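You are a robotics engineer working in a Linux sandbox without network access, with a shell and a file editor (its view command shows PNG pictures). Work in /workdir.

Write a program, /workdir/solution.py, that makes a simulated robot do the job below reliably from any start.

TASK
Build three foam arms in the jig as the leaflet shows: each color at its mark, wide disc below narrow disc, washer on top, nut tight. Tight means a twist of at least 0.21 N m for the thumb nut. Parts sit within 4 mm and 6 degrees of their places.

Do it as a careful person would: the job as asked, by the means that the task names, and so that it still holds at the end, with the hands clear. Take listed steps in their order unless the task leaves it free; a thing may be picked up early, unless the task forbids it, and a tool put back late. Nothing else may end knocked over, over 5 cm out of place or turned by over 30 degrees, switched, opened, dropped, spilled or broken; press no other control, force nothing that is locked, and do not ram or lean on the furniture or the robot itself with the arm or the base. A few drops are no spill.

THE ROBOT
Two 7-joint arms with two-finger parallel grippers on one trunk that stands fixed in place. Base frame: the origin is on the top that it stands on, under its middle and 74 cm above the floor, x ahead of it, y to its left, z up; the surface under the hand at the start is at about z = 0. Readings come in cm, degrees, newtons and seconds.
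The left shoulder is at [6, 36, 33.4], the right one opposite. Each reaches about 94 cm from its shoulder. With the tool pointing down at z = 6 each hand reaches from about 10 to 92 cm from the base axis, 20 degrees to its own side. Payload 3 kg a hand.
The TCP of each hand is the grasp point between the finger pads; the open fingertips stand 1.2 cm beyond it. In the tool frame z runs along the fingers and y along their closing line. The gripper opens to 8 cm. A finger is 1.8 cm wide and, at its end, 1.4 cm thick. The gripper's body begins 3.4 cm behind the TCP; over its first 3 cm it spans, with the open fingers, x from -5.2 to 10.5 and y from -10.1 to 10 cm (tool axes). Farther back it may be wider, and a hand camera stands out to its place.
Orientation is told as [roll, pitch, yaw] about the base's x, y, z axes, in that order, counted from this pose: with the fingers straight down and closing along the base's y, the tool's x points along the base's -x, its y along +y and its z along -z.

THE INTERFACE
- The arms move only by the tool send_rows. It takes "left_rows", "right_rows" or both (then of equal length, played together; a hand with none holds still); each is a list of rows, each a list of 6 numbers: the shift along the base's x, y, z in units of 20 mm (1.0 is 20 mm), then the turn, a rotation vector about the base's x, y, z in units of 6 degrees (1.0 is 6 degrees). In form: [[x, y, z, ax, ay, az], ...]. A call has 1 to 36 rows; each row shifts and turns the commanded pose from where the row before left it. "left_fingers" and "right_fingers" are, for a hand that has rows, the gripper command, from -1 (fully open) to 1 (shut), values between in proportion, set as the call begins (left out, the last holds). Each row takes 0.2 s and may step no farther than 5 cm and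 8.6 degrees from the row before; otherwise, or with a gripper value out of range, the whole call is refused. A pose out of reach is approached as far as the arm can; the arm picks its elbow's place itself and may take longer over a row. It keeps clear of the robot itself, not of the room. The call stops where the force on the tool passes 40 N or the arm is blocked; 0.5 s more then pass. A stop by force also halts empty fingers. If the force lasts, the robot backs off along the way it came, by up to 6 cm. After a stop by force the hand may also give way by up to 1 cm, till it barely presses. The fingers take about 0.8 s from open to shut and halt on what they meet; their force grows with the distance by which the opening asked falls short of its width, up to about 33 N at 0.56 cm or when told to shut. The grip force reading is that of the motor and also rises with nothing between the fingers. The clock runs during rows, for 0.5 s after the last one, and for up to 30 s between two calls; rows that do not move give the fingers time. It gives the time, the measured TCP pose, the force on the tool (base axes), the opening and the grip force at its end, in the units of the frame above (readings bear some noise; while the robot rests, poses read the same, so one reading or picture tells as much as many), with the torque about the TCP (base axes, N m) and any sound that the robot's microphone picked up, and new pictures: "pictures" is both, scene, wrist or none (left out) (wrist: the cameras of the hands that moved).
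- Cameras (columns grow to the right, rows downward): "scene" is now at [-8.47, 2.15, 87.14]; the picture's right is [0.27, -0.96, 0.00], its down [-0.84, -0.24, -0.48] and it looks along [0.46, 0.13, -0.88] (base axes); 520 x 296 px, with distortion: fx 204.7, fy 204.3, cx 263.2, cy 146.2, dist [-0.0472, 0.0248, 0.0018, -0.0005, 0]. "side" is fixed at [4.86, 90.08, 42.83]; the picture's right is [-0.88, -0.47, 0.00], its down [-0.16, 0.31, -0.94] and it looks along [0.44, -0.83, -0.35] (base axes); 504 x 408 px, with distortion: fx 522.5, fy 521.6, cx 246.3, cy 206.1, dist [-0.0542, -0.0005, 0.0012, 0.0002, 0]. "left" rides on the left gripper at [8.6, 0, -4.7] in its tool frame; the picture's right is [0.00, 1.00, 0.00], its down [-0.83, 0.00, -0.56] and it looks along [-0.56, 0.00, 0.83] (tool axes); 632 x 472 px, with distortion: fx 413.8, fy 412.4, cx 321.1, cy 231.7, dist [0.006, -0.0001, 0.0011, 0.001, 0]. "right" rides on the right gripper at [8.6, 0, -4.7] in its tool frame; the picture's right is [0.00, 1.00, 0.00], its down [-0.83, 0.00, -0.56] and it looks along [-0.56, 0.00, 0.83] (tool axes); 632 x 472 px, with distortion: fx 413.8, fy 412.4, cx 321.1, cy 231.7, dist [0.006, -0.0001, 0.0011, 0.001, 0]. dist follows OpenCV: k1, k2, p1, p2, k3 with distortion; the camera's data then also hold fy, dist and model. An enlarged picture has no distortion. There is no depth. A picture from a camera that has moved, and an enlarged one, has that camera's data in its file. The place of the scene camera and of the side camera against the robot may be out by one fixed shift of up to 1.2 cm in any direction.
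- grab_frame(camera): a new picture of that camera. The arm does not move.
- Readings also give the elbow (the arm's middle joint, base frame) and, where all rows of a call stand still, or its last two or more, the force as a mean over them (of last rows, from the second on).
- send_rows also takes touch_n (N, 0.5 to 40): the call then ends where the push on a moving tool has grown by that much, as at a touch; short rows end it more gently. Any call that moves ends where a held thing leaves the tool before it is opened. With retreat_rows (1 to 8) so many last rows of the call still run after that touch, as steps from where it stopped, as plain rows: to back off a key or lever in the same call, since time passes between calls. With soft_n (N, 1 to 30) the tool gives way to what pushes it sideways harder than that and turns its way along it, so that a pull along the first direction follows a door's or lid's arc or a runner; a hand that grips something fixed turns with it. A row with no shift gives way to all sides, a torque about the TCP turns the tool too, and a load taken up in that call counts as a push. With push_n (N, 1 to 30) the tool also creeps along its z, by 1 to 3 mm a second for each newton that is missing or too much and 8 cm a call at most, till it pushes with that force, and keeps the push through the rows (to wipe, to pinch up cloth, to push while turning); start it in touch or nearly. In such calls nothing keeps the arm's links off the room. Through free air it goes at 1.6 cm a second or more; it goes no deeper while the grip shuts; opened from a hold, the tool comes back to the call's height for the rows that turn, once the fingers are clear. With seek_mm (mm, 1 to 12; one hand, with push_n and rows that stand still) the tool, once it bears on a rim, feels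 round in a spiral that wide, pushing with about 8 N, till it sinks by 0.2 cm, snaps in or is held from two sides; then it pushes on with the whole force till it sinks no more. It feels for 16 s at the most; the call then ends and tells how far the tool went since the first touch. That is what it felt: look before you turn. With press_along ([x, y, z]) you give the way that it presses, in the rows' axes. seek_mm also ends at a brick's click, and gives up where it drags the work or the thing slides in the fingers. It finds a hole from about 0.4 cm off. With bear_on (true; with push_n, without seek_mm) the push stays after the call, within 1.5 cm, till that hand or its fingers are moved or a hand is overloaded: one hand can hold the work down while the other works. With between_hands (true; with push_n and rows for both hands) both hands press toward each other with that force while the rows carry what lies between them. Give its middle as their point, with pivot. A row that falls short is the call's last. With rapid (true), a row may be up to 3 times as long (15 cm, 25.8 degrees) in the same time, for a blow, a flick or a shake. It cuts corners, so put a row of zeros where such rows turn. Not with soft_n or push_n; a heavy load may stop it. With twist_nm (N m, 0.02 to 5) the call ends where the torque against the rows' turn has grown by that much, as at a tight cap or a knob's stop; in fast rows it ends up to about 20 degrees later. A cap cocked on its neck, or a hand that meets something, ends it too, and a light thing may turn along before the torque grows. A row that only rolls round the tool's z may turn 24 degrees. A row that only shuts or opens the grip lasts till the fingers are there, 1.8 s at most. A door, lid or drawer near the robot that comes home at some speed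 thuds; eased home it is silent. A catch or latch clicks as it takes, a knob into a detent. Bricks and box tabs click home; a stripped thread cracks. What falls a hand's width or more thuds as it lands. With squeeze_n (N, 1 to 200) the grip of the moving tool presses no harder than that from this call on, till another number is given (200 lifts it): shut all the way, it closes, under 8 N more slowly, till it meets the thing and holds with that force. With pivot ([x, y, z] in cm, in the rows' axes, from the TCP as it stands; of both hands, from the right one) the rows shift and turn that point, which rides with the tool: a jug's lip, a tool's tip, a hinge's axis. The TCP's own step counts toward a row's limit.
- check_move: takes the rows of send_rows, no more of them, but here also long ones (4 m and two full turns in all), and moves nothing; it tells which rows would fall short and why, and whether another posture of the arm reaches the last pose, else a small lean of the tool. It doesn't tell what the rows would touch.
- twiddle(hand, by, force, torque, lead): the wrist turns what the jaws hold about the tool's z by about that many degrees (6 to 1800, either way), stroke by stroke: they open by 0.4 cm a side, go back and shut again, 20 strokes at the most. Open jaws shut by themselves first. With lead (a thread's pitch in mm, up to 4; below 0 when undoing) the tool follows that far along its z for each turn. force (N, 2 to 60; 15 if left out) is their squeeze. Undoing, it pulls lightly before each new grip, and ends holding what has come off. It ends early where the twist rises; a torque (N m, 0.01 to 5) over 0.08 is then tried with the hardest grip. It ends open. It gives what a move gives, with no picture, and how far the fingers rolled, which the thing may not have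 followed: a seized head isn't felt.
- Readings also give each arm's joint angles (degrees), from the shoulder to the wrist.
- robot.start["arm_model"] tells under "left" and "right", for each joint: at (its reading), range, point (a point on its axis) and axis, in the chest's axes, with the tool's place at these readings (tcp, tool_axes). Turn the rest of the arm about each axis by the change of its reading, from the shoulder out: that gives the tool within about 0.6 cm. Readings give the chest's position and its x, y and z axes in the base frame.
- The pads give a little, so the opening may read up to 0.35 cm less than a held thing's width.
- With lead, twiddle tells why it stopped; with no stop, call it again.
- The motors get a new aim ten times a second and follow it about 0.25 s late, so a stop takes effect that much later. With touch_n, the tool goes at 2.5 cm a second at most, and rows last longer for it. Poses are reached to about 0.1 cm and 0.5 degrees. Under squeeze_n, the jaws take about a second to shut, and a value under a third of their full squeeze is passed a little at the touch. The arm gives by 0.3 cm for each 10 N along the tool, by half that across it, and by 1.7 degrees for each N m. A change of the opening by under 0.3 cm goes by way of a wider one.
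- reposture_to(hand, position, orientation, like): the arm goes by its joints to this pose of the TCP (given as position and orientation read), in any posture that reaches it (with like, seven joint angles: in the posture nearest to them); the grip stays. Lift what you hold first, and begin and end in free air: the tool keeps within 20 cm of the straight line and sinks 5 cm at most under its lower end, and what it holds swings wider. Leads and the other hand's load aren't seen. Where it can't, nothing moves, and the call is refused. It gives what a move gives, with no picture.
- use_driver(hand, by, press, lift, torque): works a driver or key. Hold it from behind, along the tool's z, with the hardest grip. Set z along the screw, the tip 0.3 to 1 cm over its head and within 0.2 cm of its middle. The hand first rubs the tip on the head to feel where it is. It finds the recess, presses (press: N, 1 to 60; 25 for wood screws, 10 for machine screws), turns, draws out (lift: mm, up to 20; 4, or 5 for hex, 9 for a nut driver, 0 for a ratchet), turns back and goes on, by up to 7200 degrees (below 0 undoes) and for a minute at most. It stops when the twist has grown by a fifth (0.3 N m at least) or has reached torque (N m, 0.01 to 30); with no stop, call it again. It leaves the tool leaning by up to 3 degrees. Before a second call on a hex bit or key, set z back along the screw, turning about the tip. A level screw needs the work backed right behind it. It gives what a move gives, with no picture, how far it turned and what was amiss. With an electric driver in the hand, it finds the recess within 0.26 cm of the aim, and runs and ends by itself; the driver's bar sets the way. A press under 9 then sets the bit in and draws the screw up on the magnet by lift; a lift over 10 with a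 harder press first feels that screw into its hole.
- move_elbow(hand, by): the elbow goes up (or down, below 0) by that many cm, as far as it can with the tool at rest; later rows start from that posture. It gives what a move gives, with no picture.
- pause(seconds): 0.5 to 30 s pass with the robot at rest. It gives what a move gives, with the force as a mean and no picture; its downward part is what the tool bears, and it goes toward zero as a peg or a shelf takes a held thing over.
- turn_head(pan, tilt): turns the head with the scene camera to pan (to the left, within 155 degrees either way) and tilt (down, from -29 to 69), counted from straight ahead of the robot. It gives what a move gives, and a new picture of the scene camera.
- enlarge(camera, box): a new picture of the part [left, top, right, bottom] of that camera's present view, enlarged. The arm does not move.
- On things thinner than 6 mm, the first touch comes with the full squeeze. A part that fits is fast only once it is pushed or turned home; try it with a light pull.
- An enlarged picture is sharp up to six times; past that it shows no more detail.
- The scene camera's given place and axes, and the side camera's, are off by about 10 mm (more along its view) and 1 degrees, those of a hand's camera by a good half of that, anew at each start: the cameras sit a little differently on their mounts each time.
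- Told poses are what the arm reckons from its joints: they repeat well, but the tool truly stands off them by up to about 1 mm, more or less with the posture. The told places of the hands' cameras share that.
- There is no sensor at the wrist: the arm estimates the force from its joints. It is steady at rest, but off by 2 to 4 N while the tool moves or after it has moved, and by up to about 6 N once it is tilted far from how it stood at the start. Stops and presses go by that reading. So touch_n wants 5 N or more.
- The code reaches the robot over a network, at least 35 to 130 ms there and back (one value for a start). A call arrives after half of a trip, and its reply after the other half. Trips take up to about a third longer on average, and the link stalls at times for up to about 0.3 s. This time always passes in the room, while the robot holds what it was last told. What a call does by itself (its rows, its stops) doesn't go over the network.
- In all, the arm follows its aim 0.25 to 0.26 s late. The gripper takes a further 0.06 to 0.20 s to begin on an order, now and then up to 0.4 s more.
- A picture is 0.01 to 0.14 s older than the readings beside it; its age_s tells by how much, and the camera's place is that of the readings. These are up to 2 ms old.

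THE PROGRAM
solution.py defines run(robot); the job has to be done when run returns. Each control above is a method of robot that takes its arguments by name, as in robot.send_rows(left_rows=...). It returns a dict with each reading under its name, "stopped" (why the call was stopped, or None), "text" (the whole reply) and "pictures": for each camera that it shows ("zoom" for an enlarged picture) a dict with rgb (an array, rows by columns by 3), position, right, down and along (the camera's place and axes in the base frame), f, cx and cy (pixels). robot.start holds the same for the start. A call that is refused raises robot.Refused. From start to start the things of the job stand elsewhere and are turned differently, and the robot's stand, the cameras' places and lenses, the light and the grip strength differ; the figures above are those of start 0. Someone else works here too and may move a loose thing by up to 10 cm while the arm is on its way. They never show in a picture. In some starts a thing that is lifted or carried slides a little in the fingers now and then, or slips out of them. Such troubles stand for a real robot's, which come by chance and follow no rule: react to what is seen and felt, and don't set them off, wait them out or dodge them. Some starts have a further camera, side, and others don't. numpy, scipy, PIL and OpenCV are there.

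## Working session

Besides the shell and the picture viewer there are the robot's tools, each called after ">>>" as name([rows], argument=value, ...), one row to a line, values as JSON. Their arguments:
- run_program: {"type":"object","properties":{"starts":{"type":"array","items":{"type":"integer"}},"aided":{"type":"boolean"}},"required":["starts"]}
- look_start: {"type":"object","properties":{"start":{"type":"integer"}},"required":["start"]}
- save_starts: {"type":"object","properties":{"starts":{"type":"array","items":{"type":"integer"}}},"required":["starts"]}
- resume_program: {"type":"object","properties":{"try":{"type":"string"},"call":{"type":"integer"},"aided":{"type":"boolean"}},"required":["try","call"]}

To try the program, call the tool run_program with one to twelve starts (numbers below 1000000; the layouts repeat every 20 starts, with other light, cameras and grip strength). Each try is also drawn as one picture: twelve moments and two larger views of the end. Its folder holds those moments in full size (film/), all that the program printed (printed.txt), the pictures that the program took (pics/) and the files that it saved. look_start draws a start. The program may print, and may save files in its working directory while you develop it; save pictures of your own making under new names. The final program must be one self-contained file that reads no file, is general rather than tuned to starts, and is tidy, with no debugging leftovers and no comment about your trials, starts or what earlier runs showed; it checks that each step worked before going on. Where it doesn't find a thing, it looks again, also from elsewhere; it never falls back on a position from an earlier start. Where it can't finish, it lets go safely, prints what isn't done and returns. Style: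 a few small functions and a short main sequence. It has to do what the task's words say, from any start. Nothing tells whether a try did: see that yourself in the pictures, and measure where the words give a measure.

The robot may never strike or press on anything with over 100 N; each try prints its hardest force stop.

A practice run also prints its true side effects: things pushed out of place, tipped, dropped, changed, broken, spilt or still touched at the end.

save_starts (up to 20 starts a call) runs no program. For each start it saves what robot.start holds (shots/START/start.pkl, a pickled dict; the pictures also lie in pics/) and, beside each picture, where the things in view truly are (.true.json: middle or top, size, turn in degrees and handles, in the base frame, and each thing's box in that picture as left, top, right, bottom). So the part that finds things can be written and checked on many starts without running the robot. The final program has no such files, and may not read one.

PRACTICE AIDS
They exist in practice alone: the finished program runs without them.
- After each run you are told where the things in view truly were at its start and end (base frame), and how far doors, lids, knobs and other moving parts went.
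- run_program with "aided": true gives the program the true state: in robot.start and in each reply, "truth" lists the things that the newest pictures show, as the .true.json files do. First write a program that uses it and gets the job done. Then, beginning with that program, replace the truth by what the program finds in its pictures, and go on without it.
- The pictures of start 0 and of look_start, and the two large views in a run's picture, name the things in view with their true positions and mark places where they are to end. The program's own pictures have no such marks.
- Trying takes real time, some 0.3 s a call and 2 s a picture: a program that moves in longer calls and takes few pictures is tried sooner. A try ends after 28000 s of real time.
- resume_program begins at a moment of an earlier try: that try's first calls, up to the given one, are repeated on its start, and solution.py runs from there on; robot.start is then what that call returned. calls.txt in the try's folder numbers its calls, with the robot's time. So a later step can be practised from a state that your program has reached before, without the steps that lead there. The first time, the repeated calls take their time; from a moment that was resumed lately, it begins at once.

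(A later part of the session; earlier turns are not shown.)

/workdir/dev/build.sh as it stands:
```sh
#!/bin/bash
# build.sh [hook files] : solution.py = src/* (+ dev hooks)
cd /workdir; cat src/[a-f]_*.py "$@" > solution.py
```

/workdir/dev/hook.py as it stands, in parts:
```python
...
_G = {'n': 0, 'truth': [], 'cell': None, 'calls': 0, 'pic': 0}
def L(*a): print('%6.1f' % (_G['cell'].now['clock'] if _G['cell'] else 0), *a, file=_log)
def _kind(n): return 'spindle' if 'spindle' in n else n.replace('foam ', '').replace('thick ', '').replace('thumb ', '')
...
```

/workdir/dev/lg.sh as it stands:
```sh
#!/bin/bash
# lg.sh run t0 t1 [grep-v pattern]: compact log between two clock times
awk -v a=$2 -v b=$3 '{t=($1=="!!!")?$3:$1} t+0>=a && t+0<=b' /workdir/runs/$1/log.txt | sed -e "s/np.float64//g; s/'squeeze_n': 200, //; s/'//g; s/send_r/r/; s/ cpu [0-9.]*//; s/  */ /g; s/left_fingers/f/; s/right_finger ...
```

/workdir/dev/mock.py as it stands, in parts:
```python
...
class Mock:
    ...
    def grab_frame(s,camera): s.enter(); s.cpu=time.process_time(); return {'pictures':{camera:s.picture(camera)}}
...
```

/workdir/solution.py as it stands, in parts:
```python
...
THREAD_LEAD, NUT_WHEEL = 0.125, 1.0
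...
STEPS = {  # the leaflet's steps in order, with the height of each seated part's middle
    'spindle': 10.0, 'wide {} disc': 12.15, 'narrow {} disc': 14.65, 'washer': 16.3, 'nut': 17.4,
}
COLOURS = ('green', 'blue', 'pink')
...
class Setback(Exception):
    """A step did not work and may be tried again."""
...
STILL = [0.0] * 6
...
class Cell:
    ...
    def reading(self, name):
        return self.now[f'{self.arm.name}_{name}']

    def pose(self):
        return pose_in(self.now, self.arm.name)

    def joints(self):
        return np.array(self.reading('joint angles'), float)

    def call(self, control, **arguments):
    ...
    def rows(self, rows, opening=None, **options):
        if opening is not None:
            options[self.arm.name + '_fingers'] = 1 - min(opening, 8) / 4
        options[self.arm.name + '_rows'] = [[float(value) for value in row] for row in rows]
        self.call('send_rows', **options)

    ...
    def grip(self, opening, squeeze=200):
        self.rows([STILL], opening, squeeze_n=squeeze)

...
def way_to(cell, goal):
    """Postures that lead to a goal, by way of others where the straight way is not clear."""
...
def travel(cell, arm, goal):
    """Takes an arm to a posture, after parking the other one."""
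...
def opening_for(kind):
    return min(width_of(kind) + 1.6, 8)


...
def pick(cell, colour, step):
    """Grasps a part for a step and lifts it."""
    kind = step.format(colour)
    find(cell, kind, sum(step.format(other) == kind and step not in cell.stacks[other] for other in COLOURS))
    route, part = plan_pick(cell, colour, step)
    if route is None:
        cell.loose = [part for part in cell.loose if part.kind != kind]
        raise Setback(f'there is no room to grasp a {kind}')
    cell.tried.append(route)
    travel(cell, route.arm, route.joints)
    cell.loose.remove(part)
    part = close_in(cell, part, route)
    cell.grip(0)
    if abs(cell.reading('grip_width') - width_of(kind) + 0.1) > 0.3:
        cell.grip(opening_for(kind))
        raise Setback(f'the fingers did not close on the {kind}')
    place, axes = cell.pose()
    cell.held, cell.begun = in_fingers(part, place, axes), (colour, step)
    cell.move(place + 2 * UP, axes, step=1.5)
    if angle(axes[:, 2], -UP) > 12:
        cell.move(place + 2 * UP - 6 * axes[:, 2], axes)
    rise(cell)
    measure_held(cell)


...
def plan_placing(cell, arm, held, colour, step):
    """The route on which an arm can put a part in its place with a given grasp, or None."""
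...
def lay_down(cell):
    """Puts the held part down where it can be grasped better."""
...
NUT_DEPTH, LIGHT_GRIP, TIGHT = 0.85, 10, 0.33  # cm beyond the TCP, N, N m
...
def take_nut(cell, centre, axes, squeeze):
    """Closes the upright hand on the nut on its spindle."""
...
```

```bash
cd /workdir && for p in "015_start17 100 113" "016_start4 332 341" "019_start26 198 209" "019_start29 368 377" "019_start36 750 759" "019_start39 468 478" "020_start40 394 403" "020_start47 361 370" "020_start52 330 338"; do echo "== $p"; W=120 bash dev/lg.sh $p "identify|refit" | tail -5; done
```

```text
== 015_start17 100 113
 107.4 held v71 spindle [32.66 38.9 23.65] tilt 89.6 sh 0.53 ERR [ 0.26 -0.1 0.55] tt 85 intool [0.7 0.02 0.28] [ 0.98 -
 110.6 #113 repost l 0 [36.19, 24.27, 29.03] F [-0.1, -0.4, -4.1] Mz -0.25 w 2.07
 110.6 held v72 spindle [35.97 23.67 29.74] tilt 3.0 sh 0.75 ERR [0.17 0.27 0.14] tt 5 intool [ 0.81 -0.01 0.51] [ 0.98 
 112.5 #115 r l 4 [36.21, 24.55, 14.31] F [-0.2, -0.4, 5.6] Mz -0.1 w 0.7
!!! At 112 s: the spindle slipped out of the fingers.
== 016_start4 332 341
 336.6 #364 r r 4 {touch_n: 12} [43.15, -27.22, 3.09] F [1.2, -0.5, -3.6] Mz 0.4 w 5.8
 337.7 #365 r r 1 {f: 1.0} [43.15, -27.22, 3.11] F [-0.1, 0.3, -1.8] Mz 0.31 w 4.04
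 338.7 #366 r r 2 [43.1, -27.23, 5.08] F [0.2, 0.1, -2.0] Mz 0.02 w 4.04
 340.1 #367 r r 4 [43.08, -27.24, 23.98] F [-0.7, 0.9, -3.7] Mz 0.09 w 0.0
!!! At 340 s: the narrow blue disc slipped out of the fingers.
== 019_start26 198 209
 205.3 held v88 wide green disc [ 24.21 -24.68 23.24] tilt 0.2 sh 0.99 ERR [0.01 0.02 0.04] tt 0 intool [0.06 0.01 0.7 ]
 207.5 #175 repost l 0 [36.07, -0.0, 23.02] F [0.9, 0.2, 0.2] Mz -0.03 w 0.0 heard: thud stopped (left hand): the held t
 205.3 !! posture differs [ 36. -23. 0. 157. 0. 46. -69.]
 208.4 #176 r l 2 [35.95, 0.95, 27.93] F [-0.2, 1.4, 1.5] Mz -0.09 w 0.0
!!! At 208 s: the wide green disc slipped out of the fingers.
== 019_start29 368 377
 372.6 #319 r l 5 [51.81, 38.62, 24.02] F [-2.1, 0.0, -0.4] Mz -0.15 w 2.96
 372.6 held v135 washer [51.78 38.67 23.06] tilt 0.2 sh 0.78 ERR [-0.02 0.17 0.06] tt 0 intool [ 0.03 -0.03 0.96] [ 0. -
 374.9 #321 repost l 0 [39.14, 7.82, 24.0] F [-1.2, -1.3, -0.7] Mz -0.04 w 0.0 heard: thud stopped (left hand): the held
 375.9 #322 r l 2 [38.45, 7.26, 28.95] F [-1.8, -0.2, -0.7] Mz -0.04 w 0.0
!!! At 376 s: the washer slipped out of the fingers.
== 019_start36 750 759
 752.4 held v171 nut [21.27 4.61 23.32] tilt 0.1 sh 0.89 ERR [-0.03 0.01 0.02] tt 0 intool [-0.01 0.01 0.71] [ 0. -0. -1
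 757.2 #548 repost l 0 [28.67, -0.75, 24.92] F [-0.8, 1.0, -1.6] Mz -0.22 w 0.0 heard: thud stopped (left hand): the hel
 752.4 !! posture differs [ 54. -1. -0. 135. 0. 46. 98.]
 758.3 #549 r l 2 [30.34, 0.58, 29.41] F [-3.5, 1.3, -0.5] Mz -0.09 w 0.0
!!! At 758 s: the nut slipped out of the fingers.
== 019_start39 468 478
 473.8 #407 r l 5 [47.13, 38.48, 24.01] F [-0.9, -0.7, 2.6] Mz -0.04 w 2.96
 473.8 held v127 washer [47.05 38.53 22.97] tilt 0.2 sh 0.87 ERR [ 0.05 0.13 -0.03] tt 0 intool [-0.04 -0.08 1.04] [ 0. 
 476.1 #409 repost l 0 [37.16, 15.07, 24.07] F [-1.8, -0.8, 0.8] Mz 0.09 w 0.0 heard: thud stopped (left hand): the held
 477.1 #410 r l 2 [36.84, 12.96, 28.57] F [-0.9, 0.3, 0.9] Mz -0.11 w 0.0
!!! At 477 s: the washer slipped out of the fingers.
== 020_start40 394 403
 397.4 #333 r l 5 [48.78, 25.84, 24.05] F [1.0, -0.2, -0.7] Mz 0.05 w 3.01
 397.4 held v133 washer [48.84 25.79 23. ] tilt 0.4 sh 0.81 intool [-0.08 -0.02 1.05] [-0. 0.01 -1. ]
 400.8 #335 repost l 0 [37.27, 2.22, 24.4] F [1.0, -0.1, -0.6] Mz 0.13 w 0.0 heard: thud stopped (left hand): the held t
 401.8 #336 r l 2 [36.98, 4.03, 28.97] F [-0.1, -0.5, -0.6] Mz 0.01 w 0.0
!!! At 402 s: the washer slipped out of the fingers.
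== 020_start47 361 370
 366.6 held v128 washer [48.62 28.81 22.76] tilt 29.4 sh 0.49 intool [-0.35 -0.01 1.29] [-0.49 0. -0.87]
 367.9 #298 repost l 0 [48.94, 28.96, 24.0] F [-1.0, -0.4, -0.8] Mz 0.03 w 0.0 stopped (left hand): the held thing left 
 366.6 !! posture differs [ 25. -12. -0. 146. 26. 67. -141.]
 369.0 #299 r l 2 [47.08, 25.57, 27.1] F [-0.8, -0.1, -0.8] Mz -0.16 w 0.0
!!! At 369 s: the washer slipped out of the fingers.
== 020_start52 330 338
 333.4 #287 r l 5 [48.35, 29.46, 24.03] F [-0.2, 2.0, -1.1] Mz -0.02 w 2.97
 333.4 held v124 washer [48.33 29.43 22.82] tilt 0.3 sh 0.79 intool [ 0.03 -0.01 1.21] [-0. -0. -1.]
 335.8 #289 repost l 0 [36.77, 4.67, 24.0] F [-1.5, 1.2, 0.7] Mz 0.07 w 0.0 heard: thud stopped (left hand): the held th
 336.7 #290 r l 2 [36.58, 2.64, 28.53] F [-1.5, 0.7, -1.7] Mz 0.04 w 0.0
!!! At 337 s: the washer slipped out of the fingers.
```

```bash
cd /workdir && cat > dev/h_tq.py <<'EOF'

# ---- experiment: nut torque audit and induced drops
_rng = None
def _true_nut(cell, centre):
    cell.robot.grab_frame(camera=cell.arm.name)
    T = [t for t in _G['truth'] if 'nut' in t['name']]
    if not T: return None
    t = min(T, key=lambda t: np.linalg.norm(np.array(t['centre']) - centre))
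    return t['yaw'], t['centre']
def twist_home_logged(cell, centre):
    for _ in range(8):
        take_nut(cell, np.r_[centre[:2], STEPS['nut']], cell.pose()[1], 200)
        a = _true_nut(cell, centre)
        cell.call('twiddle', hand=cell.arm.name, by=150, force=33, torque=TIGHT, lead=10 * THREAD_LEAD)
        text = cell.now['text']
        L('TQ twiddle', a, '->', _true_nut(cell, centre), [l for l in text.split('\n') if 'rolled' in l or 'stopped' in l])
        if 'rose to the torque' in text:
            return
    raise Setback('the nut did not come tight')
def twist_home(cell, centre):
    twist_home_logged(cell, centre)
    if _G['drops'] and cell.begun[0] != 'green': return
    take_nut(cell, np.r_[centre[:2], STEPS['nut']], cell.pose()[1], 200)
    out = []
    for way, count in ((0, 1), (-1, 9), (1, 9)):
        for _ in range(count):
            cell.rows([np.r_[0, 0, 0, cell.pose()[1][:, 2] * way * 1.25]] + [STILL] * 2)
            t = _true_nut(cell, centre)
            out.append('%+d:%s/%.2f' % (way, t and int(t[0]), cell.reading('moment')[2]))
    L('TQ curve', ' '.join(out))
    cell.grip(opening_for('nut'))
    twist_home_logged(cell, centre)
_pick = pick
def pick(cell, colour, step):
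    _pick(cell, colour, step)
    if _G['drops'] and (colour, step) not in _G['dropped'] and _rng.random() < (0.25 if step == 'spindle' else 0.3):
        _G['dropped'].add((colour, step))
        route = plan_placing(cell, cell.arm, cell.held, colour, step)
        if route is None: return
        way = [cell.joints()] + list(way_to(cell, route.joints))
        f = _rng.uniform(0.0 if step == 'spindle' else 0.3, 0.9)
        travel(cell, cell.arm, way[0] + f * (way[1] - way[0]))
        kind, cell.held = cell.held.kind, None
        L('DROP', kind, 'at', (cell.pose()[0] - cell.jig.origin), 'f %.2f' % f)
        cell.grip(8)
        cell.robot.pause(seconds=2)
        cell.robot.grab_frame(camera='scene')
        L('DROP now', [(np.array(t['centre']) - cell.jig.origin, t['tilt']) for t in _G['truth'] if _kind(t['name']) == kind])
        raise Setback('induced drop')
_insist = insist
def insist(cell, action, *arguments, tries=10):
    global _rng
    if _rng is None:
        _rng = np.random.default_rng(int(abs(np.array(cell.robot.start['right_position'])).sum() * 100 + cell.robot.start['pictures']['scene']['f'] * 100))
        _G['drops'] = _rng.random() < 0.75; _G['dropped'] = set(); _G['dead'] = set(); L('DROPS', _G['drops'])
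    if action is not put_on: return _insist(cell, action, *arguments, tries=tries)
    if arguments[0] in _G['dead'] or cell.now['clock'] > 1300: return
    try: _insist(cell, action, *arguments, tries=6)
    except Setback:
        L('DEAD', arguments); _G['dead'].add(arguments[0]); COLOURS_LEFT.remove(arguments[0])
        if cell.held: lay_down(cell)
COLOURS_LEFT = list(COLOURS)
EOF
bash dev/build.sh dev/hook.py dev/h_tq.py && sed -i "s/step not in cell.stacks\[other\] for other in COLOURS))/step not in cell.stacks[other] for other in COLOURS_LEFT))/" solution.py && grep -c COLOURS_LEFT solution.py && python3 -c "import ast;ast.parse(open('solution.py').read())"; rm -rf /tmp/src_021; cp -r src /tmp/src_021
```

```text
3
```

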